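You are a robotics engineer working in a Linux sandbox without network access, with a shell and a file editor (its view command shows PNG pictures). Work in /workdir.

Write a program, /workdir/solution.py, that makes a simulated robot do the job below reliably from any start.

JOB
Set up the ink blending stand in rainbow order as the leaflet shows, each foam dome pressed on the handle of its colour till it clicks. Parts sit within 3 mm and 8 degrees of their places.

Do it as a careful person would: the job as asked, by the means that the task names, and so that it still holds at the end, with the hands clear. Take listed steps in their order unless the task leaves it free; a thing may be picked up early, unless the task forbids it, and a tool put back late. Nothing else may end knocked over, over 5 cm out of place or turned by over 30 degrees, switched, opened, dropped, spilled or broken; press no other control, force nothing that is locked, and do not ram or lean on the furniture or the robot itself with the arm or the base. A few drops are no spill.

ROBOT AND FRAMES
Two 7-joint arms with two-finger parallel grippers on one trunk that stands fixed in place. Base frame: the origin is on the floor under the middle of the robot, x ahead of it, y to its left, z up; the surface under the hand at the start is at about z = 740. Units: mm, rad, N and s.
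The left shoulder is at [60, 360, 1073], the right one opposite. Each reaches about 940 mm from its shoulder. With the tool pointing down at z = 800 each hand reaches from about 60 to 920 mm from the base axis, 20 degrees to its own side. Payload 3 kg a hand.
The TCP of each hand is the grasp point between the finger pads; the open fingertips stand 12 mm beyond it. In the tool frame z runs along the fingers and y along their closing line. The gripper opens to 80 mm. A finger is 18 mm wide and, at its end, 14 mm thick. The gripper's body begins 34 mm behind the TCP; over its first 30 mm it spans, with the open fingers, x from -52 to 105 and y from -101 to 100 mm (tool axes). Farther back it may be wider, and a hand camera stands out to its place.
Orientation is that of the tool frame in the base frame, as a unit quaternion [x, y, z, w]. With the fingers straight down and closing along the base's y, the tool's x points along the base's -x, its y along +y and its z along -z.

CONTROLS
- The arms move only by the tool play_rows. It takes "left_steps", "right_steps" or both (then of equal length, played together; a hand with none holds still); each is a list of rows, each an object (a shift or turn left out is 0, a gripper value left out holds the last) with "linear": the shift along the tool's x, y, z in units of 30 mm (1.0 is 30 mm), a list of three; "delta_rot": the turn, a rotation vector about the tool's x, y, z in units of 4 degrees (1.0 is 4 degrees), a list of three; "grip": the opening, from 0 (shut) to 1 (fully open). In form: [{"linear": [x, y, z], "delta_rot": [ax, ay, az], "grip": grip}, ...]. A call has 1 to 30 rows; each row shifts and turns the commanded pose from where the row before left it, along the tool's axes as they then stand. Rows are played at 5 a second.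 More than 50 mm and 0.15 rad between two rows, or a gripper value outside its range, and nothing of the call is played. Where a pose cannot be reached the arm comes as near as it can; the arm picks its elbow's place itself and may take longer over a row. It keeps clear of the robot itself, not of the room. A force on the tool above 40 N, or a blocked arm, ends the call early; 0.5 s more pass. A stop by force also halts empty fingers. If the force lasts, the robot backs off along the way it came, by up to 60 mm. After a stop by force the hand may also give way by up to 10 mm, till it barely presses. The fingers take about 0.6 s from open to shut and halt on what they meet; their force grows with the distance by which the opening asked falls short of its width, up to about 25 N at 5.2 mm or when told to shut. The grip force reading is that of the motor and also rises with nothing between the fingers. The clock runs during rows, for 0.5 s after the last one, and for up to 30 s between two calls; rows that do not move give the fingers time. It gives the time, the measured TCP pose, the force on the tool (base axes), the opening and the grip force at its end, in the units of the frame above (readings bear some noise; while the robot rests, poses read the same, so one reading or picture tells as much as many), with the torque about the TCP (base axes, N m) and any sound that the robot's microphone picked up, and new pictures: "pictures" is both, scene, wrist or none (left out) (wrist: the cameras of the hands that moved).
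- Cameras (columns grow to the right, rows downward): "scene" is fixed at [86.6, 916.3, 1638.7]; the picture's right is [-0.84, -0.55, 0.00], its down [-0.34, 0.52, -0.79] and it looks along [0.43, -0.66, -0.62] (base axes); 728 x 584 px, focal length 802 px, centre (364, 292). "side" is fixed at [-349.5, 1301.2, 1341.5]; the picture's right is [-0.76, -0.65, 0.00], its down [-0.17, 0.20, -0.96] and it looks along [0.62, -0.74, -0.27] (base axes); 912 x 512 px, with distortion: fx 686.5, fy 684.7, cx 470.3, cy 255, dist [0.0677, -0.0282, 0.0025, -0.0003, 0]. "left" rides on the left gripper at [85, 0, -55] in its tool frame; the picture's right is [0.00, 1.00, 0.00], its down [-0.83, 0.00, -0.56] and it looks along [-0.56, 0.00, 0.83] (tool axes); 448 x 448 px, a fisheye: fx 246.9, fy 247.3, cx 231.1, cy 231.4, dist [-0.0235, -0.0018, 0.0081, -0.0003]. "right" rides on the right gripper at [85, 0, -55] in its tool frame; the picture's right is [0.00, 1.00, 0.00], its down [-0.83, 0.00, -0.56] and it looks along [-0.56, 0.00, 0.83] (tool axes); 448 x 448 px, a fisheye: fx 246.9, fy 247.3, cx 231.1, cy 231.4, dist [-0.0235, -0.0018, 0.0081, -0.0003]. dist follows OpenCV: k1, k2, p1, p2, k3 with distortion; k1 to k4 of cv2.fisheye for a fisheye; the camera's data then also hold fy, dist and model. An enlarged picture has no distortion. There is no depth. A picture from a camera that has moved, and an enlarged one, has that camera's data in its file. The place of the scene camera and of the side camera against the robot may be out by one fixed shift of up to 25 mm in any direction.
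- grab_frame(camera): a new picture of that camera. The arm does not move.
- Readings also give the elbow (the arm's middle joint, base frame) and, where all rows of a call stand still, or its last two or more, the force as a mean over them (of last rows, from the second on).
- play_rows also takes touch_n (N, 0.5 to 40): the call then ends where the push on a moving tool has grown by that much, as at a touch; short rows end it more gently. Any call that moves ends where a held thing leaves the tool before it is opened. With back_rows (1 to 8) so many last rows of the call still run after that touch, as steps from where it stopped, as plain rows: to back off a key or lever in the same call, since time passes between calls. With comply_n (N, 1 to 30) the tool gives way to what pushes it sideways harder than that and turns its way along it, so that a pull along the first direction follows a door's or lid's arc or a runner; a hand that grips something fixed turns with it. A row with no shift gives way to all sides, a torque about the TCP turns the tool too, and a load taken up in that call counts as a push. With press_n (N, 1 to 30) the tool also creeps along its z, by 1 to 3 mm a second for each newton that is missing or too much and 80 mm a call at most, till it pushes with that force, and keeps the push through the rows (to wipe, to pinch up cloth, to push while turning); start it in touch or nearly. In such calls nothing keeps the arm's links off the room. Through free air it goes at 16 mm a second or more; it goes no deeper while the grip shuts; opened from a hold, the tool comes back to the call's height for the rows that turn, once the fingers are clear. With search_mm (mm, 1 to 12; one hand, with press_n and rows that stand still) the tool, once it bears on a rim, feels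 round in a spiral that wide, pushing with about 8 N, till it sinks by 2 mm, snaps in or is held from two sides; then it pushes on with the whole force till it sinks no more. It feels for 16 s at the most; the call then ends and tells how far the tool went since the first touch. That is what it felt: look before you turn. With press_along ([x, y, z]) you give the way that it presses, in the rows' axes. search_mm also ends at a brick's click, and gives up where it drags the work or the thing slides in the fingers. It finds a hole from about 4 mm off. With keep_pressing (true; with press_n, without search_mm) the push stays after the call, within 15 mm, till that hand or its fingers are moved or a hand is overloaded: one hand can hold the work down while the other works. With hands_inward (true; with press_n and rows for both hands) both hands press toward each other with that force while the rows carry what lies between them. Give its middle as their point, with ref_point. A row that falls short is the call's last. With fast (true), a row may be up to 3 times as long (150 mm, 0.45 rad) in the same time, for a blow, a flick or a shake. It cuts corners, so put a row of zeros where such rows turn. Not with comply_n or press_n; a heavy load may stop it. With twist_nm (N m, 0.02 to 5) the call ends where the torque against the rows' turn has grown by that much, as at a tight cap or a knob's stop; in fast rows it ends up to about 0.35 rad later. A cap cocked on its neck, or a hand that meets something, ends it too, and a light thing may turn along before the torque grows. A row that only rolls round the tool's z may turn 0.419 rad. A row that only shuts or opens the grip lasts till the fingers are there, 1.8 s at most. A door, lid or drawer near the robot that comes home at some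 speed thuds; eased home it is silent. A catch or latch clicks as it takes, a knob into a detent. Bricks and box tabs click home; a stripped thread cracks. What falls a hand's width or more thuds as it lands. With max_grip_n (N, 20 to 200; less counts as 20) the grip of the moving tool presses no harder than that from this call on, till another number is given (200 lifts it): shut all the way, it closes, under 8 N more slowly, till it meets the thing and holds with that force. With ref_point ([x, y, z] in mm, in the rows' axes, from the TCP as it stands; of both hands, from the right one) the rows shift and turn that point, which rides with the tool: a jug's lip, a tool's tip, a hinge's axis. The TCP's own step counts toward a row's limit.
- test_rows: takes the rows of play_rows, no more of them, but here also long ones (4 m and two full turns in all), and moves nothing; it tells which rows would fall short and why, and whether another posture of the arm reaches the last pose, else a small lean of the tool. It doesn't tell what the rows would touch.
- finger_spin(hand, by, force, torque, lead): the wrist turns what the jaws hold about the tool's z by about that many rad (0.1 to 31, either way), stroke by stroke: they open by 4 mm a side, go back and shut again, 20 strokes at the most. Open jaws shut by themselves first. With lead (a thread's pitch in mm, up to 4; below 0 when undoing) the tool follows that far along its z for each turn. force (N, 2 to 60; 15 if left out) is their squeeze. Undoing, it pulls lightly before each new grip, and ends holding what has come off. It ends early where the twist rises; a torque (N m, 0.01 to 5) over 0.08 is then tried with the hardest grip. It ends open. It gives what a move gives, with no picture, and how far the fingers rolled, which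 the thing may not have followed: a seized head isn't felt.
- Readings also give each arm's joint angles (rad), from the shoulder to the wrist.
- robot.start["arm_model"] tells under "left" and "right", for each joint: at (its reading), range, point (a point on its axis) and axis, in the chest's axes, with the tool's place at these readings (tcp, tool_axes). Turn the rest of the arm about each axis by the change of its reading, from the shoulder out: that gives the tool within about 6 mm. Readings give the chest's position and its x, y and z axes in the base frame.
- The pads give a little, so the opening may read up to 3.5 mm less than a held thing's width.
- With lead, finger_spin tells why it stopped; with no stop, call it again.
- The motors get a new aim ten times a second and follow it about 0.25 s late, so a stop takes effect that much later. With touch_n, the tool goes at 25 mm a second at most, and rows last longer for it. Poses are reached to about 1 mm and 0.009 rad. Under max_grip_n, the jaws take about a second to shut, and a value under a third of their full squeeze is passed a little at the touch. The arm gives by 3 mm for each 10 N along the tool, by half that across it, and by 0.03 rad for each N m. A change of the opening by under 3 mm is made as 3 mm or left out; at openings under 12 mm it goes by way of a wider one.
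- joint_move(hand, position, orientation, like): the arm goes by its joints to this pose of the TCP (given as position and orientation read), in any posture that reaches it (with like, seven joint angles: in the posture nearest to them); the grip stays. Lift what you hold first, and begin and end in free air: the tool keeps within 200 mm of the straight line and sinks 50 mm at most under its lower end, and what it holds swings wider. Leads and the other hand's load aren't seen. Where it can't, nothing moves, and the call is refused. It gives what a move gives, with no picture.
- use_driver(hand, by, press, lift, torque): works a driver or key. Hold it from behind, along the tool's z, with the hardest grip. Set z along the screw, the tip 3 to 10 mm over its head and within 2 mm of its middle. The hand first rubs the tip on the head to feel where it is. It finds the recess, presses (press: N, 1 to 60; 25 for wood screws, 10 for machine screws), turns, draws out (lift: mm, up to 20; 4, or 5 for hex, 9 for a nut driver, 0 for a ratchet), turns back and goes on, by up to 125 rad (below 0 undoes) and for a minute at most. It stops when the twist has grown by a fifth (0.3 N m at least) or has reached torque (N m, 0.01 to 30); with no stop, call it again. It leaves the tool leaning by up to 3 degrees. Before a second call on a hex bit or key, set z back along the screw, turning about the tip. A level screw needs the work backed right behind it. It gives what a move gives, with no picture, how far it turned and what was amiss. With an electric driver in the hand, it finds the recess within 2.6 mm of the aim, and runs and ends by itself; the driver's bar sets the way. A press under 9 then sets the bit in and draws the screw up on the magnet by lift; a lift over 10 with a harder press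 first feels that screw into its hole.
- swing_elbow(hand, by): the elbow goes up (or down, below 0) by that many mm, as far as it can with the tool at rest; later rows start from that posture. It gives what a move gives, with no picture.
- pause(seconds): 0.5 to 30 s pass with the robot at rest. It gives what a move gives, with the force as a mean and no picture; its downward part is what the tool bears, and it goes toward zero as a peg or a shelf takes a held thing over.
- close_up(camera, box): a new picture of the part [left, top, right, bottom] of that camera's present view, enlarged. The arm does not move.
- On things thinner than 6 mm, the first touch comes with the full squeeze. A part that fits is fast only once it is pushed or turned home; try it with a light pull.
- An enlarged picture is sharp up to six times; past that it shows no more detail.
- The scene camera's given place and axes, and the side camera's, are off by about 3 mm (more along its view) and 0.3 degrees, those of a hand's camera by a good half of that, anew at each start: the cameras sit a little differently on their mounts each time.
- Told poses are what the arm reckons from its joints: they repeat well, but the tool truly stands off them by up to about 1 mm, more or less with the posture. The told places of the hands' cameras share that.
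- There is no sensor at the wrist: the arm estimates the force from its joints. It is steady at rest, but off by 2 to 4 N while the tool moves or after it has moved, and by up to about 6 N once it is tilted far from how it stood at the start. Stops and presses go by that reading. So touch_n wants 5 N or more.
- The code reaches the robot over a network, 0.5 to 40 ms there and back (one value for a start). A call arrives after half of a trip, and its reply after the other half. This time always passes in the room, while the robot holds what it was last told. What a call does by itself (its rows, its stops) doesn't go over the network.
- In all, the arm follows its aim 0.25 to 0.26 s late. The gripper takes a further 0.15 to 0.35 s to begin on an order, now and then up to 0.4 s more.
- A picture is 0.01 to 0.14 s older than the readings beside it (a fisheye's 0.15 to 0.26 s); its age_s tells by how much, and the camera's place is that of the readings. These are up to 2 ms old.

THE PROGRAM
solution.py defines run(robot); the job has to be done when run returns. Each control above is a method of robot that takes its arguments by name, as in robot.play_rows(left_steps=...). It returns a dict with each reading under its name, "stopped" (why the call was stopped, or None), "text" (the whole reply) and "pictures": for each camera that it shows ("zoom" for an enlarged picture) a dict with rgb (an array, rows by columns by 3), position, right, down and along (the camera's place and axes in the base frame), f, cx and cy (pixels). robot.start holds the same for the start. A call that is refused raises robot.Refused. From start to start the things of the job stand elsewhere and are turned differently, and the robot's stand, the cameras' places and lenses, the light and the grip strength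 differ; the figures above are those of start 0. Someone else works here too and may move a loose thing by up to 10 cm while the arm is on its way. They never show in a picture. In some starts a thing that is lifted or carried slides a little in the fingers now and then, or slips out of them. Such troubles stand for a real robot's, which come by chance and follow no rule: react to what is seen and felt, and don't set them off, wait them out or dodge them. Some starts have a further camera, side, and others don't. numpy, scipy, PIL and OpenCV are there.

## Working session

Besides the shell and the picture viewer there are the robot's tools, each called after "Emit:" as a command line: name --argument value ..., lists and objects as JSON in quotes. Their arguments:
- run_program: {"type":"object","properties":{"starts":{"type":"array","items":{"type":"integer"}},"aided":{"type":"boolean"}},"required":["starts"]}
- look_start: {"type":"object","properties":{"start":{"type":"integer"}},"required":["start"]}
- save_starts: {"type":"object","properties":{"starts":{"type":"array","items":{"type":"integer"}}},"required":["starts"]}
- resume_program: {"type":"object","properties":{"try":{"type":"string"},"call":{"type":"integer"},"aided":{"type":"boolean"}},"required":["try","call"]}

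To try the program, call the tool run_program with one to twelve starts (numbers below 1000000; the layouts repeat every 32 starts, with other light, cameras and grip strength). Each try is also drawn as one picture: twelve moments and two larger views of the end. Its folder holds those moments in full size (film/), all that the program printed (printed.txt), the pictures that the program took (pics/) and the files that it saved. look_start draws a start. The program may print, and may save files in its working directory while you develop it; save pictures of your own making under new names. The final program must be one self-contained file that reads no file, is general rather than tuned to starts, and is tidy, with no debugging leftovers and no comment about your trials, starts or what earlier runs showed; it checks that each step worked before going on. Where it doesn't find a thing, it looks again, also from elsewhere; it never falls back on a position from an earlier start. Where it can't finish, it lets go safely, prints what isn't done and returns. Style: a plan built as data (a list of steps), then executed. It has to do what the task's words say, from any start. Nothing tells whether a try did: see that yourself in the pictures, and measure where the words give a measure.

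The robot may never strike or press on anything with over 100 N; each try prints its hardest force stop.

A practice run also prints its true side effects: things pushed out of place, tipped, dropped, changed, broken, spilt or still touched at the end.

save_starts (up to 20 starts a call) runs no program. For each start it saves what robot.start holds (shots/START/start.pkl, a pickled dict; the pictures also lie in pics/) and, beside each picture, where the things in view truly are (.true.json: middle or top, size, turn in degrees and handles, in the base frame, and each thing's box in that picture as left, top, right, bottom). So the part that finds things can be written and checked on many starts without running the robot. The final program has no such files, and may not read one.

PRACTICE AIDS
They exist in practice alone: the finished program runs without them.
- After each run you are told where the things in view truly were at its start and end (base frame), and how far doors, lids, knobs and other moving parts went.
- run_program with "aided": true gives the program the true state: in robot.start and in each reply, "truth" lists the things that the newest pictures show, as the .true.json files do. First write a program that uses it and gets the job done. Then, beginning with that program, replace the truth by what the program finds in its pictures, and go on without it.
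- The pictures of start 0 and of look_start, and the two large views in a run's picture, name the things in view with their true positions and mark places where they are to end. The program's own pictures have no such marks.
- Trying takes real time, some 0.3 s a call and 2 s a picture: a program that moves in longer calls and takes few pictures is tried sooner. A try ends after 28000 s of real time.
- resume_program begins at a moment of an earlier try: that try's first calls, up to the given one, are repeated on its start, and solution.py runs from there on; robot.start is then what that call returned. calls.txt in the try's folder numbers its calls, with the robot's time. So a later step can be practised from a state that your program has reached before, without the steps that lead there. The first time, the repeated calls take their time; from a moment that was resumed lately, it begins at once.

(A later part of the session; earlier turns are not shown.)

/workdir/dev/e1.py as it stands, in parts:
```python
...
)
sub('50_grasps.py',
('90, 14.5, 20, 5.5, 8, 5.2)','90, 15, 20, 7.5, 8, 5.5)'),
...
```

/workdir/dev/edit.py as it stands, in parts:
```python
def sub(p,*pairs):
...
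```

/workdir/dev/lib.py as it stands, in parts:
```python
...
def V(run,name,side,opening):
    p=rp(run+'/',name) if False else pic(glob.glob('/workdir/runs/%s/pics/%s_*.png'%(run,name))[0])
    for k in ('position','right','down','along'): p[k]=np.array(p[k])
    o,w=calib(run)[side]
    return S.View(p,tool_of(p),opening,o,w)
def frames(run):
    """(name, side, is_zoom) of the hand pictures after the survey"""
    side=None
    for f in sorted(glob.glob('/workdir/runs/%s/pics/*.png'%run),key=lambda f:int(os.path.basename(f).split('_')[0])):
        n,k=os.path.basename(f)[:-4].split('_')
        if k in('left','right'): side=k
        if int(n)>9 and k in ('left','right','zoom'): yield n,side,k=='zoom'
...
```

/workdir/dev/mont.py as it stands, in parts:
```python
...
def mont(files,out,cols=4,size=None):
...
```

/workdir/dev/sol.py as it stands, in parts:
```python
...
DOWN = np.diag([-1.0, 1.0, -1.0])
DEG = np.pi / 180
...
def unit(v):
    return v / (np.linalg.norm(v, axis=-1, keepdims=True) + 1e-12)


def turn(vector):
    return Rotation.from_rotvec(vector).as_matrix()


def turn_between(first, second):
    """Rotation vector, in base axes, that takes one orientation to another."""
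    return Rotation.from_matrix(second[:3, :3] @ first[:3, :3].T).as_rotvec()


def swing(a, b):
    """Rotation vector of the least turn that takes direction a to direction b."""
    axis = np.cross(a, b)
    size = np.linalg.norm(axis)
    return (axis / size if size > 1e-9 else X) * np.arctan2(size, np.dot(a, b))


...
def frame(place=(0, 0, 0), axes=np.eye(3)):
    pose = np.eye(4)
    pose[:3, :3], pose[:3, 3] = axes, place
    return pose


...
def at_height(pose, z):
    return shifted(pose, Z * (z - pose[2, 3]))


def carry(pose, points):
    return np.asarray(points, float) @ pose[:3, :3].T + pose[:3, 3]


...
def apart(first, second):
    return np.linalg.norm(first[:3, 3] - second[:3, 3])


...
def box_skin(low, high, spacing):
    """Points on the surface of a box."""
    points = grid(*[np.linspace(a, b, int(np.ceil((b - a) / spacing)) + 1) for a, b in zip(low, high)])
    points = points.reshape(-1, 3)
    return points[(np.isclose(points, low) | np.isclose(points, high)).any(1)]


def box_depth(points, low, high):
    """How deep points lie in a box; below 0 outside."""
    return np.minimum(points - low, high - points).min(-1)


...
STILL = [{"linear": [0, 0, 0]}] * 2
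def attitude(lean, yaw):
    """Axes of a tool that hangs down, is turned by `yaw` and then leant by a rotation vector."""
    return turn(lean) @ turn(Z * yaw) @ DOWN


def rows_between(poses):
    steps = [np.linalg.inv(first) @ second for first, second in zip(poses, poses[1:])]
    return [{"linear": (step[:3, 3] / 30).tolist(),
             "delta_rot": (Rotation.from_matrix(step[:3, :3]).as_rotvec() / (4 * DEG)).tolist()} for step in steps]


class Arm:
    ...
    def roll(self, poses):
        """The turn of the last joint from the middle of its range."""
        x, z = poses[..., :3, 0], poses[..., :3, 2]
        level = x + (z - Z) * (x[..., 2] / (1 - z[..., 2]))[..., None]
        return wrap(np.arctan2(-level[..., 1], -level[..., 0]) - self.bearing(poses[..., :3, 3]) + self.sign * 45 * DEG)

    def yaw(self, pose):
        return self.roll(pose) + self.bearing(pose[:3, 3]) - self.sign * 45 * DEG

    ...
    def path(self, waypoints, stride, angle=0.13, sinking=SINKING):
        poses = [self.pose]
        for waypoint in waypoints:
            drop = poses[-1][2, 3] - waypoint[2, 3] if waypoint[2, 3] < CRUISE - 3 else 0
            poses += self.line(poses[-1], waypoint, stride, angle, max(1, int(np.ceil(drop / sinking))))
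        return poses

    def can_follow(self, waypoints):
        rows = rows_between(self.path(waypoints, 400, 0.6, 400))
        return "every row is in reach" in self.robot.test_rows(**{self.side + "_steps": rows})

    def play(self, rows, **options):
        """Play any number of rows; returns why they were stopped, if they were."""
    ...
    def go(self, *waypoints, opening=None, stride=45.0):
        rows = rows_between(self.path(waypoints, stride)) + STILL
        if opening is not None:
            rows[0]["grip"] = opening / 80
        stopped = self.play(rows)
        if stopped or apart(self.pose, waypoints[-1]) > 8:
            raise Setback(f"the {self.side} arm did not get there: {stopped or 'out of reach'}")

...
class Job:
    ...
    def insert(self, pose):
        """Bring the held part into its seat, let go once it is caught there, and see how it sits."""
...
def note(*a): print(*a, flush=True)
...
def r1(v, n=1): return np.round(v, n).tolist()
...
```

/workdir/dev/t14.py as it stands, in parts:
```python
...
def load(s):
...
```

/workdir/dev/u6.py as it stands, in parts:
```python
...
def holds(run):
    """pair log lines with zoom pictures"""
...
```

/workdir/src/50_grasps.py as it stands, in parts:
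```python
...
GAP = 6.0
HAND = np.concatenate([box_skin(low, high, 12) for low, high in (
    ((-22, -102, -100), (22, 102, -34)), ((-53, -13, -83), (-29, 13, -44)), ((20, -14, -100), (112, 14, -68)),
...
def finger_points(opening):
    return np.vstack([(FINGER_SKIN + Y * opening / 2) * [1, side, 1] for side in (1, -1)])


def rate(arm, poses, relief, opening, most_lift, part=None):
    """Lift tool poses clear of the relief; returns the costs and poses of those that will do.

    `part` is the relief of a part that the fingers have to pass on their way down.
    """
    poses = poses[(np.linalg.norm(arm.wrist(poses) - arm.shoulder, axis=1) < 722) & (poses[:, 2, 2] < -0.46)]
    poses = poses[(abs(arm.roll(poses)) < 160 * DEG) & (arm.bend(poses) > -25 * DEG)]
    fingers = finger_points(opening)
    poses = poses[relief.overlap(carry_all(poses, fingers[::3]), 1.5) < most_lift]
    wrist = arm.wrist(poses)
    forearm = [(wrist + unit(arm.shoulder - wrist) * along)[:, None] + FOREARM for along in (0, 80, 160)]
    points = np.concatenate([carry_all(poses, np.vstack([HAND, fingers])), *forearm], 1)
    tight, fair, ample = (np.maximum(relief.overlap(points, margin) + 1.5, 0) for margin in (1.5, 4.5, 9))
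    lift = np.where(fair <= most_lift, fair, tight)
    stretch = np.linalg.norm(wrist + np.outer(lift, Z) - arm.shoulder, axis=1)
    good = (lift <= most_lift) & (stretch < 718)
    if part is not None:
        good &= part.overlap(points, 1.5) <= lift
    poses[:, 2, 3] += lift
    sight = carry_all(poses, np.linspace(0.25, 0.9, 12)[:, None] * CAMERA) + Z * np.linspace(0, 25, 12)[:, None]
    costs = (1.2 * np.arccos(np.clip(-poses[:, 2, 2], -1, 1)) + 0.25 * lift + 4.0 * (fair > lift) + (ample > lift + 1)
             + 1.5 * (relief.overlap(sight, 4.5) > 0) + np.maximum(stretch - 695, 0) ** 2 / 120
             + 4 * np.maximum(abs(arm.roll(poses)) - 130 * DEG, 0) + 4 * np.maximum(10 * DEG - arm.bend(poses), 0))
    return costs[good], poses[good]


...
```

```bash
cd /workdir && sed -n 300,530p src/60_job.py; cat build.py; ls dev; cat dev/x_drop.py; cat dev/brief.sh
```

```text
    def choose_place(self, ways, arm, part, hold):
        """The best pose for the tool out of those that a method of the planner gives, or None."""
        costs, poses = ways(self.planner(part), arm, hold)
        costs = costs + effort(arm, poses)
        option = self.first_in_reach([Option(costs[k], arm, poses[k]) for k in np.argsort(costs)])
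        note("    place", ways.__name__, option and describe(option))  # dev
        return option and option.pose

    def let_go(self):
        arm, part = self.load.arm, self.load.part
        part.pose, self.load = self.load.pose, None
        arm.grip(max(arm.width, GRIPS[part.kind].width) + 8)
        arm.go(*[shifted(arm.pose, Z * up) for up in (5, 12, 24, 44)])

    def put_down(self, pose):
        """Set the held part down where this pose of the tool brings it."""
        arm, part, goal = self.load.arm, self.load.part, pose @ np.linalg.inv(self.load.hold)
        self.travel(arm, shifted(pose, Z * 30))
        self.check_hold()
        corrected = goal @ self.load.hold
        if not alike(corrected, pose, 12, 15):
            raise Setback(f"the {part} has slid in the fingers")
        arm.go(shifted(corrected, Z * 12), stride=10)
        arm.feel(shifted(corrected, -Z * 0.5), stride=2.5)
        self.let_go()
        part.pose = shifted(part.pose, Z * (TABLE - np.concatenate(part.lumps())[:, 2].min()))

    def line_up(self):
        """Hover over the seat till one picture shows the held part and its seat lined up; returns the tool's goal."""
        load, arm, part = self.load, self.load.arm, self.load.part
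        hover = GRIPS[part.kind].rim + 24
        for attempt in range(5):
            pose = self.choose_place(Planner.seatings, arm, part, load.hold)
            if pose is None:
                break
            seat = self.world.seat(part)
            pose = shifted(pose, Z * (seat - pose @ np.linalg.inv(load.hold))[2, 3])
            if attempt and alike(shifted(pose, Z * hover), arm.pose, 3, 2.5):
                return pose
            self.travel(arm, shifted(pose, Z * hover))
            view = arm.look_closely(seat[:3, 3] + Z * hover / 2, 62)
            self.check_hold(view)
            self.check_seat(view)
        raise Setback(f"the {part} cannot be lined up with its seat")

    def insert(self, pose):
        """Bring the held part into its seat, let go once it is caught there, and see how it sits."""
        arm, part, grip = self.load.arm, self.load.part, GRIPS[self.load.part.kind]
        self.travel(arm, shifted(pose, Z * (grip.rim + 55)))
        view = arm.look()
        if not self.check_stand(view):
            self.find_stand()
        self.check_around(view, pose[:3, 3], part)
        arm.clicked = False
        for nudge in NUDGES:
            pose = self.line_up()
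            pose = shifted(pose, unit(pose[:3, 0] * [1, 1, 0]) * nudge)
            arm.settle(shifted(pose, Z * (grip.rim + 3)))
            short = arm.feel(shifted(pose, -Z * 0.5), stride=grip.rim / 6) - 0.5
            note("    down nudge", nudge, r1(arm.pose[:3, 3] - pose[:3, 3]), "F", self.readings[arm.side + "_wrist_force"], "click", arm.clicked, "w", arm.width)  # dev
            if short < grip.caught or arm.clicked:
                break
            arm.go(shifted(arm.pose, Z * 24), stride=8)
        else:
            raise Setback(f"the {part} does not go into its seat")
        self.let_go()
        part.clicked = arm.clicked
        view = arm.look_closely(part.middle, 62)
        self.check_stand(view)
        self.check_part(part, view)

    def deliver(self, direct):
        """Bring the held part to its seat or, if that cannot be, to a better place."""
        load = self.load
        ways = [(Planner.standings, self.put_down), (Planner.layings, self.put_down)]
        for rated, act in [(Planner.seatings, self.insert)] * direct + ways:
            pose = self.choose_place(rated, load.arm, load.part, load.hold)
            if pose is not None:
                return act(pose)
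        raise Setback(f"there is no place for the {load.part} as it is held")

    def move(self, part, direct):
        """Take a part one move on: to its seat if `direct` and that can be done, else to a free spot."""
        note(part, "" if direct else "ASIDE", "t", self.readings["time"], "real", round(_time.time() - T0))  # dev
        if part.pose is None:
            self.hunt(part)
        grasp = self.approach(part, direct)
        if grasp:
            self.pick(part, grasp)
            self.deliver(grasp.direct)

    def clear_around(self, point, part):
        """Move aside the nearest loose part that can be taken; tell whether there was one."""
        for other in self.world.loose_near(point, 150, part):
            if self.planner(other).grasps(False):
                self.move(other, False)
                return True
        return False

    def rise(self):
        for arm in self.arms:
            if arm.pose[2, 3] < CRUISE - 5:
                arm.go(shifted(arm.pose, Z * 12), at_height(arm.pose, CRUISE))

    def recover(self, setback):
        """After a setback: raise the hands, and set down what is still held."""
        for attempt in range(5):
            print(f"Setback: {setback}")
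            try:
                self.rise()
                if self.load and attempt < 3:
                    self.check_hold()
                    self.deliver(False)
                elif self.load:
                    self.travel(self.load.arm, shifted(self.load.taken, Z * 30))
                    self.load.arm.feel(self.load.taken)
                    self.let_go()
                return
            except Setback as further:
                setback = further

    # ------------------------------------------------------------ steps

    def survey(self):
        """Calibrate the hands' cameras and find the room, the stand and the parts."""
        shots = self.sweep()
        for arm in self.arms:
            own = [view for taker, view in shots if taker is arm]
            arm.white = table_white([view.picture for view in own])
            arm.offset = camera_offset([View(v.picture, v.tool, v.opening, np.zeros(3), arm.white) for v in own])
        views = [View(view.picture, view.tool, view.opening, arm.offset, arm.white) for arm, view in shots]
        self.world.find_room(views)
        if not self.world.find_stand(views):
            self.find_stand()
        self.world.find_parts(self.world.parts, views)

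    def seat(self, kind, colour):
        """Bring a part into its seat, moving aside what is in the way."""
        part = self.world.part(kind, colour)
        for _ in range(6):
            if part.done or part.hunts > 1 or kind == "dome" and not self.world.part("handle", colour).done:
                return
            try:
                if not self.planner(part).seat_is_free():
                    self.clear_around(self.world.seat(part)[:3, 3], part)
                try:
                    self.move(part, True)
                except NoWay:
                    if not self.clear_around(part.middle, part):
                        return
            except Setback as setback:
                self.recover(setback)

    def keep_in_reach(self, kind, colour):
        """Move a part aside if it could hardly be taken once the handles stand in the stand."""
        part = self.world.part(kind, colour)
        if part.pose is not None and not part.done and apart(part.pose, self.world.stand) < 330:
            handles = [replace(handle, pose=self.world.seat(handle)) for handle in self.world.parts
                       if handle.kind == "handle" and (kind == "dome" or handle is not part)]
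            later = self.planner(part, [lump for handle in handles for lump in handle.lumps()]).grasps(False)
            now = self.planner(part).grasps(False)
            if now and (not later or later[0].cost > now[0].cost + 5):
                self.move(part, False)

    def press(self, colour):
        """Press a dome that sits on its stud with the shut fingers, harder each time, till it clicks."""
        dome = self.world.part("dome", colour)
        if not dome.done or dome.clicked:
            return
        hold = frame(Z * (23 + 12), DOWN)
        for arm in sorted(self.arms, key=lambda arm: arm is not self.last_arm):
            pose = self.choose_place(Planner.seatings, arm, dome, hold)
            if pose is not None:
                break
        else:
            raise Setback(f"there is no way to press the {dome}")
        self.travel(arm, shifted(pose, Z * 24))
        arm.grip(0)
        arm.go(shifted(pose, Z * 7))
        dome.clicked = arm.press((15, 23, 30, 30))
        if not dome.clicked:
            raise Setback(f"the {dome} has not clicked")

    def inspect(self):
        """Look at all that should be in the stand by now."""
        for pair in np.split(np.arange(6), 3):
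            place = carry(self.world.stand, [COLUMNS[pair].mean(), 0, 40])
            if not self.face(self.last_arm, place, 0):
                continue
            if not self.check_stand(self.last_arm.look()):
                self.find_stand()
                continue
            for k in pair:
                view = self.last_arm.look_closely(carry(self.world.stand, [COLUMNS[k], 10, 50]), 75)
                ink, handle, dome = (self.world.part(kind, RAINBOW[k]) for kind in SEATS)
                for part in (ink, dome if dome.done else handle):
                    if part.done and self.world.clear_view(view, part.middle, part).sees(part.middle):
                        self.check_part(part, view, 2.0)

    def park(self):
        for arm in self.arms:
            if not alike(arm.pose, arm.rest, 10, 10):
                arm.go(*self.route(arm, arm.rest), opening=None if self.load and self.load.arm is arm else 80)


def build_plan():
    """The leaflet's steps in their order; a step that finds its work done passes, so repeats only mend."""
    inks = [("seat", "ink", colour) for colour in RAINBOW]
    handles = [("seat", "handle", colour) for colour in RAINBOW]
    domes = [step for colour in RAINBOW for step in (("seat", "dome", colour), ("press", colour))]
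    room = [("keep_in_reach", kind, colour) for kind in ("dome", "handle") for colour in RAINBOW]
    return ([("survey",)] + inks * 2 + room + handles * 2 + domes * 2
            + [("inspect",)] + (inks + handles + domes) * 2 + [("park",)])


def run(robot):
    job = Job(robot)
    for step, *arguments in build_plan():
        try:
            getattr(job, step)(*arguments)
        except Setback as setback:
            job.recover(setback)
        if job.world.stand is None:
            break
    left = [str(part) for part in job.world.parts if not part.done or part.kind == "dome" and not part.clicked]
    print("Not done: " + ", ".join(left) if left else "All parts are in their places.")
import glob,sys
src=''.join(open(f).read() for f in sorted(glob.glob('/workdir/src/*.py')))
dev=src+open('/workdir/dev/devnotes.py').read()
open('/workdir/dev/sol.py','w').write(dev)
if 'final' in sys.argv:
    open('/workdir/solution.py','w').write(''.join(l for l in src.splitlines(True) if not l.rstrip().endswith('# dev')).rstrip()+'\n')
elif len(sys.argv)>1: open('/workdir/solution.py','w').write(dev+''.join(open(a).read() for a in sys.argv[1:] if a!='dev'))
brief.sh
cam.py
data.py
devnotes.py
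e1.py
edit.py
lib.py
mont.py
probe_base.py
shapefit.py
sol.py
t1.py
t10.py
t11.py
t12.py
t13.py
t14.py
t15.py
t2.py
t3.py
t4.py
t5.py
t6.py
t7.py
t8.py
t9.py
u1.py
u2.py
u3.py
u4.py
u5.py
u6.py
u7.py
u8.py
v1.py
w1.py
w2.py
w3.py
w4.py
world0.pkl
world1.pkl
world10.pkl
world11.pkl
world12.pkl
world13.pkl
world14.pkl
world15.pkl
world2.pkl
world3.pkl
world38.pkl
world39.pkl
world4.pkl
world5.pkl
world6.pkl
world7.pkl
world8.pkl
world9.pkl
x1.py
x2.py
x_drop.py

# drops put in on purpose: every listed part is let go once on its way
DROP = {("ink", "red"), ("ink", "green"), ("ink", "blue"), ("handle", "red"), ("handle", "green"), ("dome", "red"), ("dome", "green")}
_insert = Job.insert
def insert_with_drop(self, pose):
    part, arm = self.load.part, self.load.arm
    if (part.kind, part.colour) in DROP:
        DROP.discard((part.kind, part.colour))
        rng = np.random.default_rng(int(self.readings["time"] * 10))
        rows = rows_between(arm.path(self.route(arm, shifted(pose, Z * 63)), 45))
        k = int(len(rows) * rng.uniform(0.3, 0.95))
        rows = rows[:k + 2][:30]
        rows[max(len(rows) - 3, 0)]["grip"] = 0.75
        arm.play(rows)
        note("DROPPED", part, r1(arm.pose[:3, 3]))
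        arm.grip(0)
        raise Setback("dropped")
    return _insert(self, pose)
Job.insert = insert_with_drop
def build_plan():
    C = ("red", "green")
    return ([("survey",)] + [("seat", "ink", c) for c in ("red", "green", "blue")] + [("seat", "handle", c) for c in C]
            + [s for c in C for s in (("seat", "dome", c), ("press", c))] + [("inspect",), ("park",)])
#!/bin/bash
# brief log: only what is out of the ordinary
grep -v "place seatings \(left\|right\)\|direct$\|^    shut\|^    handle\|^    pressed\|snap'\|changed by as much" runs/$1*/printed.txt | awk '!(/^    seen/ && $(NF-2)>0.8 && $(NF-4)<5) && !(/^    hold/ && $(NF-2)>0.7) && !(/^    result/ && /True/) && !(/down nudge 0.0/)' | sed 's/^    /  /; s/ real [0-9]*//; s/  */ /g' | cut -c1-${2:-130}
```

```bash
cd /workdir && cat dev/edit.py dev/devnotes.py dev/lib.py dev/mont.py dev/w3.py; ls runs | tail -8; python3 -c "
import pickle
s=pickle.load(open('shots/0/start.pkl','rb'))
for j in s['arm_model']['left']['joints'] if 'joints' in s['arm_model']['left'] else [s['arm_model']['left']]: print(j)
"
```

```text
def sub(p,*pairs):
    p='/workdir/src/'+p
    s=open(p).read()
    for a,b in pairs:
        if isinstance(a,tuple): a=s[s.index(a[0]):s.index(a[1],s.index(a[0])) if a[1] else None]
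        assert s.count(a)==1,(p,a,s.count(a))
        s=s.replace(a,b)
    open(p,'w').write(s)

# dev helpers
import time as _time
def note(*a): print(*a, flush=True)
def note_reply(arm, reply):
    extra = {k: v for k, v in reply.items() if not k.startswith(('left', 'right', 'chest', 'truth', 'pictures', 'text', 'time', 'stopped'))}
    if reply['stopped'] or extra: note('    ! t', reply['time'], (reply['stopped'] or '').split(';')[0][:90], extra, reply[arm.side + '_wrist_force'])
def r1(v, n=1): return np.round(v, n).tolist()
T0 = _time.time()
def describe(o):
    return '%s c%.1f %s tilt %d roll %d bend %d o%d%s' % (o.arm.side, o.cost, r1(o.pose[:3, 3], 0), np.degrees(np.arccos(min(1, -o.pose[2, 2]))), o.arm.roll(o.pose) / DEG, o.arm.bend(o.pose) / DEG, o.opening, ' direct' if o.direct else '')
import sys; sys.path.insert(0,'/workdir/dev')
import sol as S, numpy as np, cv2, glob, os, functools
from data import *
from mont import mont
np.set_printoptions(precision=2,suppress=True,linewidth=170)
@functools.cache
def calib(run):
    d=glob.glob('/workdir/runs/%s'%run)[0]
    out={}
    for side in ('left','right'):
        ps=[pic(f) for f in sorted(glob.glob(d+'/pics/00[1-9]_%s.png'%side))][:6]
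        w=S.table_white(ps)
        out[side]=(S.camera_offset([S.View(p,tool_of(p),80,np.zeros(3),w) for p in ps]),w)
    return out
def V(run,name,side,opening):
    p=rp(run+'/',name) if False else pic(glob.glob('/workdir/runs/%s/pics/%s_*.png'%(run,name))[0])
    for k in ('position','right','down','along'): p[k]=np.array(p[k])
    o,w=calib(run)[side]
    return S.View(p,tool_of(p),opening,o,w)
def frames(run):
    """(name, side, is_zoom) of the hand pictures after the survey"""
    side=None
    for f in sorted(glob.glob('/workdir/runs/%s/pics/*.png'%run),key=lambda f:int(os.path.basename(f).split('_')[0])):
        n,k=os.path.basename(f)[:-4].split('_')
        if k in('left','right'): side=k
        if int(n)>9 and k in ('left','right','zoom'): yield n,side,k=='zoom'
def stand_true(run):
    t=truth(start_of(run))['stand']
    return S.frame((*t['centre'][:2],740),S.turn(S.Z*t['yaw']*S.DEG))
import sys,cv2,numpy as np,os,glob
def mont(files,out,cols=4,size=None):
    ims=[]
    for f in files:
        im=cv2.imread(f) if isinstance(f,str) else f
        if size: 
            s=size/max(im.shape[:2]); im=cv2.resize(im,None,fx=s,fy=s,interpolation=cv2.INTER_AREA if s<1 else cv2.INTER_CUBIC)
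        im=im.copy()
        if isinstance(f,str): cv2.putText(im,os.path.basename(f)[:-4],(4,14),0,.45,(0,0,255),1)
        ims.append(im)
    H=max(i.shape[0] for i in ims);W=max(i.shape[1] for i in ims)
    rows=(len(ims)+cols-1)//cols
    M=np.zeros((H*rows,W*min(cols,len(ims)),3),np.uint8)
    for k,i in enumerate(ims): M[k//cols*H:k//cols*H+i.shape[0],k%cols*W:k%cols*W+i.shape[1]]=i
    cv2.imwrite(out,M)
if __name__=='__main__':
    # mont.py run cols size names...
    d=glob.glob('/workdir/runs/%s*'%sys.argv[1])[0]
    fs=[]
    for n in sys.argv[4:]: fs+=sorted(glob.glob(d+'/pics/%s*.png'%n))+sorted(glob.glob(d+'/%s*.png'%n))
    mont(fs,'/workdir/pics/z.png',int(sys.argv[2]),int(sys.argv[3]) or None)
"""the pictures of each study in a run: triples of consecutive zooms at cruise height"""
import sys; sys.path.insert(0,'/workdir/dev')
from lib import *
def studies(run):
    out=[];cur=[]
    for n,s,z in frames(run):
        p=pic(glob.glob('/workdir/runs/%s/pics/%s_*.png'%(run,n))[0]); T=tool_of(p)
        if z and abs(T[2,3]-915)<3 and T[2,2]<-.999: cur.append((n,T))
        else:
            if len(cur)>=3: out.append(cur)
            cur=[]
    return out
if __name__=='__main__':
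    fs=[]
    for run in sys.argv[1:]:
        for c in studies(run):
            print(run,[n for n,_ in c]); fs+=[glob.glob('/workdir/runs/%s/pics/%s_*.png'%(run,n))[0] for n,_ in c[:3]]
    mont(fs,'/workdir/pics/z.png',9,170)
012_start9
013_start0
014_start0
014_start3
015_start1
015_start2
015_start4
015_start6
{'at': [0.09617, 0.00803, -0.00541, 2.11237, 0.0, 1.02084, 0.0918], 'range': [[-2.86234, 2.86234], [-1.72788, 1.72788], [-2.86234, 2.86234], [0.10472, 3.03687], [-2.86234, 2.86234], [-0.57596, 3.12414], [-3.64774, 2.07694]], 'point': [[60.0, 360.0, 0.0], [60.0, 360.0, 0.0], [62.5, 359.8, 316.0], [144.7, 352.3, 315.3], [513.7, 318.7, 185.1], [513.7, 318.7, 185.1], [601.4, 310.7, 78.1]], 'axis': [[0.0, 0.0, -1.0], [0.0961, 0.9954, 0.0], [-0.008, 0.0008, -1.0], [0.0907, 0.9959, 0.0], [-0.8492, 0.0773, 0.5224], [0.0907, 0.9959, 0.0], [-0.0004, 0.0, 1.0]], 'slides': [False, False, False, False, False, False, False], 'tcp': [601.4, 310.7, -21.9], 'tool_axes': [[-1.0, -0.0009, -0.0004], [-0.0009, 1.0, 0.0], [0.0004, 0.0, -1.0]]}
```

```bash
cd /workdir && cp -r src old/src_015 && cat > /tmp/e.py <<'EOF'
import sys; sys.path.insert(0,'/workdir/dev')
from edit import sub
sub('50_grasps.py',
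(('HAND = np.concatenate','FOREARM'),'''HAND_BOXES = (((-22, -102, -100), (22, 102, -34)), ((-53, -13, -83), (-29, 13, -44)), ((20, -14, -100), (112, 14, -68)),
              ((73, -14, -68), (96, 14, -47)), ((-46, -90, -150), (46, 90, -108)), ((-50, -50, -270), (50, 50, -150)))
FINGER_BOXES = (((-9, 0, -6), (9, 14, 12)), ((-10, 5, -14), (10, 20, -6)), ((-11, 8, -34), (11, 26, -14)))
HAND = np.concatenate([box_skin(*box, 12) for box in HAND_BOXES])
FINGER_SKIN = np.concatenate([box_skin(*box, 5) for box in FINGER_BOXES])
'''),
('def rate(arm, poses','''def room_between(hold, other, shut, opened):
    """The least gap between two hands with these holds on one part, as either of them comes or goes."""
    gaps = []
    for still, moving in ((hold, other), (other, hold)):
        ways = [(shut, 0), (opened, 0), (opened, 15), (opened, 35)]
        points = np.vstack([np.vstack([HAND[HAND[:, 2] > -110], finger_points(opening)[::2]]) - Z * back
                            for opening, back in ways])
        points = carry(np.linalg.inv(still) @ moving, points)
        folded = np.where(Y, np.abs(points) - shut / 2, points)
        gaps += [-box_depth(points, *box).max() for box in HAND_BOXES]
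        gaps += [-box_depth(folded, *box).max() for box in FINGER_BOXES]
    return min(gaps)


def meetings(arms, holds, place):
    """Pairs of tool poses, the easiest first, in which both arms have their holds on a part at a place."""
    level = turn(swing(unit(holds[1][:3, 2] - holds[0][:3, 2]), Y * arms[0].sign))
    poses = np.array([frame(place, turn(Y * angle * DEG) @ level) @ frame(-holds[0][:3, 3]) @ holds
                      for angle in range(0, 360, 15)])
    costs = sum(arm.roll(poses[:, k]) ** 2 + 4 * poses[:, k, 2, 2] - 2 * poses[:, k, 0, 2] for k, arm in enumerate(arms))
    return poses[np.argsort(costs)]


def rate(arm, poses'''))
EOF
python3 /tmp/e.py && cat > dev/x3.py <<'EOF'

def run(robot):
    job = Job(robot)
    L, R = job.arms
    for a in job.arms: a.go(a.rest)
    def hold(z, pitch, spin, back=3):
        return frame(axes=turn(Z * spin * DEG)) @ frame(Z * z, turn(Y * pitch * DEG) @ DOWN) @ frame(-Z * back)
    cases = {"opp": (hold(12, 180, 0), hold(27, 0, 90, 0), 36, 48),
             "h90": (hold(32, 90, 0), hold(60, 0, 180, 0), 19, 44),
             "h-90": (hold(32, -90, 0), hold(60, 0, 180, 0), 19, 44),
             "i120": (hold(12, 120, 0, 9), hold(27, 0, 90, 0), 36, 48),
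             "i-120": (hold(12, -120, 0, 9), hold(27, 0, 90, 0), 36, 48)}
    for name, (hg, ht, shut, opened) in cases.items():
        room = room_between(hg, ht, shut, opened)
        for place in ((520, 0, 950), (620, 0, 950), (450, 0, 950)):
            out = []
            good = []
            for G, T in meetings((L, R), np.array([hg, ht]), np.array(place))[:8]:
                ok = (L.can_follow([at_height(frame((place[0], 150, 0), attitude(np.zeros(3), L.yaw(G))), 950), G]),
                      R.can_follow([frame((place[0], -250, 1000), attitude(np.zeros(3), R.yaw(T))), T @ frame(-Z * 120), T]))
                out.append("%d%d(%d,%d)" % (*ok, L.roll(G) / DEG, R.roll(T) / DEG))
                if all(ok): good.append((G, T))
            note(name, "room", r1(room), place, *out)
            if good and place[0] == 520: best = good[0]
            elif place[0] == 520: best = None
        if best is None or room < 1: continue
        G, T = best
        try:
            L.go(at_height(frame((520, 150, 0), attitude(np.zeros(3), L.yaw(G))), 950), G, opening=shut)
            R.go(frame((520, -250, 1000), attitude(np.zeros(3), R.yaw(T))), T @ frame(-Z * 120), opening=opened)
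            R.go(T @ frame(-Z * 30))
            stop = R.play(rows_between(R.path([T], 4)) + STILL, touch_n=9, pictures="scene")
            note("  at", r1(apart(L.pose, G)), r1(apart(R.pose, T)), r1(turn_between(L.pose, G) / DEG), r1(turn_between(R.pose, T) / DEG), stop, job.readings["left_wrist_force"], job.readings["right_wrist_force"],
                 r1(job.readings["left_joint angles"]), r1(job.readings["right_joint angles"]))
            L.go(G @ frame(-Z * 120), opening=opened)
            L.go(L.rest); R.go(R.rest)
            note("  back", r1(job.readings["left_joint angles"]), r1(job.readings["right_joint angles"]))
        except Setback as e:
            note("  fail", e)
            L.go(L.pose @ frame(-Z * 100), L.rest); R.go(R.rest)
EOF
python3 build.py dev/x3.py && python3 -c "import solution"
```

```text
(no output)
```

Emit:
run_program --starts '[0]'

```text
start 0: the program ran to its end; ended at 84 s after 265 calls; force stops 0; side effects: none; picture: runs/016_start0/film.png
truly, at the start (base frame, mm): blending stand middle [571.0, -97.0, 754.0], turned 179.0 degrees; blending ink middle [870.0, -477.0, 752.0], turned -58.0 degrees; blending handle middle [625.0, 225.0, 783.0], turned -137.0 degrees; blending ink middle [615.0, -428.0, 761.0], turned -30.0 degrees; blending handle middle [777.0, 415.0, 774.0], turned 91.0 degrees; blending ink middle [536.0, -543.0, 752.0], turned -32.0 degrees; blending handle middle [677.0, 288.0, 783.0], turned -90.0 degrees; blending ink middle [696.0, -473.0, 761.0], turned 165.0 degrees; blending handle middle [669.0, 54.0, 774.0], turned -89.0 degrees; blending ink middle [541.0, -213.0, 752.0], turned -135.0 degrees; blending handle middle [677.0, 220.0, 783.0], turned -90.0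 degrees; blending ink middle [714.0, -342.0, 761.0], turned 18.0 degrees; blending handle middle [664.0, 360.0, 774.0], turned -112.0 degrees; foam dome middle [525.0, -364.0, 751.0], turned 83.0 degrees; foam dome middle [863.0, 249.0, 751.0], turned 28.0 degrees; foam dome middle [600.0, -332.0, 760.0], turned -90.0 degrees
truly, at the end (base frame, mm): blending stand middle [571.0, -97.0, 754.0], turned 179.0 degrees; blending ink middle [870.0, -477.0, 752.0], turned -58.0 degrees; blending handle middle [625.0, 225.0, 783.0], turned -137.0 degrees; blending ink middle [615.0, -428.0, 761.0], turned -30.0 degrees; blending handle middle [777.0, 415.0, 774.0], turned 91.0 degrees; blending ink middle [536.0, -543.0, 752.0], turned -32.0 degrees; blending handle middle [677.0, 288.0, 783.0], turned -90.0 degrees; blending ink middle [696.0, -473.0, 761.0], turned 165.0 degrees; blending handle middle [669.0, 54.0, 774.0], turned -89.0 degrees; blending ink middle [541.0, -213.0, 752.0], turned -135.0 degrees; blending handle middle [677.0, 220.0, 783.0], turned -90.0 degrees; blending ink middle [714.0, -342.0, 761.0], turned 18.0 degrees; blending handle middle [664.0, 360.0, 774.0], turned -112.0 degrees; foam dome middle [525.0, -364.0, 751.0], turned 83.0 degrees; foam dome middle [863.0, 249.0, 751.0], turned 28.0 degrees; foam dome middle [600.0, -332.0, 760.0], turned -90.0 degrees
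-51,-36) 11(-21,-66) 11(-66,-21) 11(-6,-81) 11(-81,-6) 11(8,-96) 11(-96,8)
opp room 9.0 (620, 0, 950) 11(-42,-46) 11(-57,-31) 11(-27,-61) 11(-72,-16) 11(-12,-76) 11(-87,-1) 11(2,-91) 11(-102,13)
opp room 9.0 (450, 0, 950) 11(-47,-41) 11(-32,-56) 11(-62,-26) 11(-17,-71) 11(-77,-11) 11(-2,-86) 11(-92,3) 11(12,-101)
  at 1.9 0.9 [-0.3, -0.1, 0.2] [-0.2, -0.1, 0.0] None [-0.6, -3.8, -4.7] [1.6, -4.3, -1.4] [0.3, 0.4, 0.0, 2.3, 1.9, 1.4, -3.2] [0.5, 0.4, -0.2, 2.3, 1.9, 1.5, -1.6]
  back [-0.4, -0.5, 0.1, 2.7, 0.0, 1.0, -0.4] [-0.1, -0.6, -0.2, 2.7, -0.1, 1.0, -0.2]
h90 room -9.3 (520, 0, 950) 11(28,-26) 11(58,-57) 11(-6,8) 11(83,-82) 11(101,-100) 11(116,-115) 00(128,-127) 00(137,-137)
h90 room -9.3 (620, 0, 950) 11(22,-21) 11(53,-52) 11(77,-76) 11(-12,13) 11(96,-95) 11(111,-110) 11(122,-121) 11(132,-131)
h90 room -9.3 (450, 0, 950) 11(32,-31) 11(-2,4) 11(63,-62) 11(87,-86) 11(-37,39) 10(106,-105) 00(120,-120) 00(132,-132)
h-90 room 6.0 (520, 0, 950) 11(-13,14) 11(-19,20) 11(-6,8) 11(-26,27) 11(0,2) 11(-33,34) 11(5,-3) 00(-42,42)
h-90 room 6.0 (620, 0, 950) 11(-18,19) 11(-24,26) 11(-12,13) 11(-31,32) 11(-6,7) 11(-39,40) 11(0,1) 11(-47,48)
h-90 room 6.0 (450, 0, 950) 11(-14,16) 11(-8,9) 11(-21,22) 11(-2,4) 11(-29,29) 11(3,-1) 11(10,-7) 00(-37,38)
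  at 1.9 0.4 [-0.4, 0.1, -0.2] [-0.3, 0.1, 0.1] None [-0.1, -2.0, -4.8] [0.3, -1.7, -1.7] [0.1, 0.2, 0.6, 2.3, 1.5, 0.4, -2.5] [0.8, 0.1, -0.2, 2.3, 1.6, 0.5, -2.4]
  back [-0.9, -0.6, 0.5, 2.7, 0.3, 1.0, -0.6] [-0.2, -0.5, -0.2, 2.7, -0.1, 1.0, -0.3]
i120 room -5.5 (520, 0, 950) 11(-32,-55) 11(-56,-31) 11(-6,-81) 11(-78,-9) 11(-96,8) 11(18,-107) 11(155,116) 11(-113,24)
i120 room -5.5 (620, 0, 950) 11(-37,-50) 11(-12,-76) 11(-62,-26) 11(-83,-4) 11(13,-101) 11(150,121) 11(-102,13) 11(140,130)
i120 room -5.5 (450, 0, 950) 11(-52,-36) 11(-27,-60) 11(-73,-14) 11(-2,-86) 11(-92,4) 11(-108,20) 11(-122,34) 11(-134,46)
i-120 room 9.0 (520, 0, 950) 11(-24,-63) 11(-33,-54) 11(-15,-72) 11(-43,-44) 11(-6,-81) 11(-54,-33) 11(1,-90) 01(-66,-21)
i-120 room 9.0 (620, 0, 950) 11(-29,-58) 11(-39,-49) 11(-20,-67) 11(-49,-39) 11(-12,-76) 11(-60,-28) 11(-3,-84) 11(-72,-16)
i-120 room 9.0 (450, 0, 950) 11(-29,-59) 11(-19,-68) 11(-39,-49) 11(-10,-77) 01(-50,-38) 11(-2,-86) 01(-62,-26) 11(6,-94)
  at 3.0 0.7 [-0.2, -0.2, 0.2] [-0.2, 0.0, 0.1] None [-0.8, -2.4, -6.0] [1.7, -3.0, -0.1] [-0.8, 1.4, 1.6, 2.4, 1.1, -0.4, -3.0] [0.5, 0.2, 0.0, 2.4, 2.0, 0.8, -1.5]
  back [-2.6, 0.8, 2.3, 2.7, -0.7, 1.2, 0.2] [-0.3, -0.5, -0.0, 2.7, -0.0, 1.0, -0.3]
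```

```bash
cd /workdir && grep -n "def room_between\|def meetings" src/*.py && ls runs/015_start2/pics | awk -F_ '$1>=540 && $1<=575' | grep png | tr '\n' ' '; echo; ls runs/015_start4/pics | awk -F_ '$1>=665 && $1<=700' | grep png | tr '\n' ' '; echo; grep -n "DROPPED.*dome" -A6 runs/015_start[24]/printed.txt | cut -c1-170 | head -40
```

```text
src/50_grasps.py:62:def room_between(hold, other, shut, opened):
src/50_grasps.py:76:def meetings(arms, holds, place):
544_zoom.png 547_right.png 549_left.png 549_right.png 550_left.png 550_right.png 551_left.png 551_right.png 552_left.png 552_right.png 553_left.png 553_right.png 554_left.png 554_right.png 557_left.png 557_right.png 558_left.png 558_right.png 560_left.png 560_right.png 561_left.png 561_right.png 562_left.png 562_right.png 563_left.png 563_right.png 566_right.png 568_left.png 568_right.png 569_left.png 569_right.png 570_left.png 570_right.png 571_left.png 571_right.png 572_left.png 572_right.png 573_left.png 573_right.png 
667_zoom.png 672_zoom.png 674_right.png 676_left.png 676_right.png 677_left.png 677_right.png 678_left.png 678_right.png 679_left.png 679_right.png 680_left.png 680_right.png 681_left.png 681_right.png 684_left.png 684_right.png 685_left.png 685_right.png 686_left.png 686_right.png 687_left.png 687_right.png 689_left.png 689_right.png 690_left.png 690_right.png 693_right.png 695_left.png 695_right.png 696_left.png 696_right.png 697_left.png 697_right.png 698_left.png 698_right.png 699_left.png 699_right.png 700_left.png 700_right.png 
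runs/015_start2/printed.txt:208:DROPPED red dome [518.7, -221.4, 871.5]
runs/015_start2/printed.txt-209-Setback: dropped
runs/015_start2/printed.txt-210-    hold [7.6, 250.3, 13.1] [7.4, 250.7, 13.2] axis [-31.4, -105.4] was [-0.3, 0.0, 14.1] sup 0.0 w 0.0
runs/015_start2/printed.txt-211-Setback: the red dome has left the fingers
runs/015_start2/printed.txt-212-red dome  t 629.2 real 1108
runs/015_start2/printed.txt-213-    grasp right c11.7 [544.0, -296.0, 755.0] tilt 4 roll -128 bend 15 o48
runs/015_start2/printed.txt-214-    seen red dome [542.3, -294.4, 741.1] tilt 0.5 sup 1.0 moved 7.1
--
runs/015_start2/printed.txt:240:DROPPED green dome [605.2, -51.9, 886.3]
runs/015_start2/printed.txt-241-Setback: dropped
runs/015_start2/printed.txt-242-    hold [2.1, 16.6, 22.4] [0.6, 17.9, 23.6] axis [-0.1, -4.6] was [0.0, -0.1, 13.6] sup 0.0 w 0.0
runs/015_start2/printed.txt-243-Setback: the green dome has left the fingers
runs/015_start2/printed.txt-244-green dome  t 707.5 real 1321
runs/015_start2/printed.txt-245-Setback: the green dome is not to be seen
runs/015_start2/printed.txt-246-green dome  t 749.7 real 1388
--
runs/015_start4/printed.txt:257:DROPPED red dome [490.7, -145.4, 887.9]
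runs/015_start4/printed.txt-258-Setback: dropped
runs/015_start4/printed.txt-259-    hold [5.7, -5.8, 12.7] [6.9, -6.5, 11.9] axis [-24.6, -36.0] was [-2.8, 0.2, 15.6] sup 0.0 w 0.0
runs/015_start4/printed.txt-260-Setback: the red dome has left the fingers
runs/015_start4/printed.txt-261-red dome  t 893.6 real 1553
runs/015_start4/printed.txt-262-    seen red dome [519.6, -194.5, 769.9] tilt 1.2 sup 1.0 moved 12.6
runs/015_start4/printed.txt-263-    grasp left c0.9 [520.0, -194.0, 784.0] tilt 0 roll 66 bend 45 o43 direct
--
runs/015_start4/printed.txt:288:DROPPED green dome [608.2, -138.7, 878.8]
runs/015_start4/printed.txt-289-Setback: dropped
runs/015_start4/printed.txt-290-    hold [-1.2, -4.1, 20.3] [-0.2, -4.9, 19.6] axis [-1.2, 24.4] was [-0.1, 0.3, 14.5] sup 0.0 w 0.0
runs/015_start4/printed.txt-291-Setback: the green dome has left the fingers
runs/015_start4/printed.txt-292-green dome  t 977.3 real 1701
runs/015_start4/printed.txt-293-Setback: the green dome is not to be seen
runs/015_start4/printed.txt-294-green dome  t 1015.4 real 1763
```

```bash
cd /workdir && python3 - <<'EOF'
import sys; sys.path.insert(0,'dev')
from mont import mont
import glob
fs=['runs/015_start2/pics/547_right.png','runs/015_start4/pics/674_right.png','runs/015_start2/pics/544_zoom.png','runs/015_start4/pics/672_zoom.png']
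mont(fs,'pics/z.png',2,448)
EOF
```

```text
(no output)
```

View /workdir/pics/z.png

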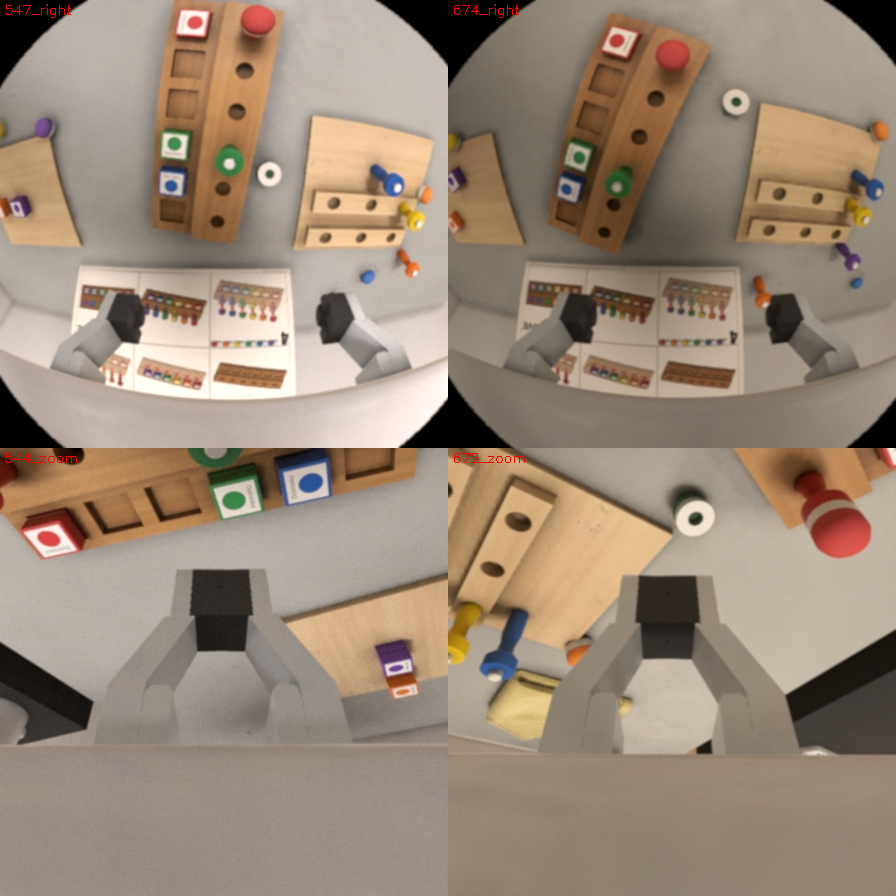

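```bash
cd /workdir && python3 build.py && cat > dev/w5.py <<'EOF'
import sys; sys.path.insert(0,'/workdir/dev')
from lib import *
ims=[]
for run,n,side in (('015_start2','547','right'),('015_start4','674','right'),('015_start4','672','right')):
    v=V(run,n,side,80); m=v.rgb.min(-1)
    ims.append(cv2.applyColorMap((np.clip((m-0.6)/0.9,0,1)*255).astype(np.uint8),cv2.COLORMAP_JET))
for run in ('015_start1','015_start6','014_start0'):
    f=[x for x in frames(run) if x[2]][1]
    v=V(run,f[0],f[1],48); m=v.rgb.min(-1)
    ims.append(cv2.applyColorMap((np.clip((m-0.6)/0.9,0,1)*255).astype(np.uint8),cv2.COLORMAP_JET))
    print(run,f,np.percentile(m,[25,50,90,99.5]))
mont(ims,'/workdir/pics/z.png',3,300)
EOF
python3 dev/w5.py
```

```text
015_start1 ('018', 'right', True) [0.62 0.71 0.89 1.23]
015_start6 ('018', 'right', True) [0.58 0.7  0.92 1.07]
014_start0 ('017', 'right', True) [0.58 0.71 0.98 1.09]
```

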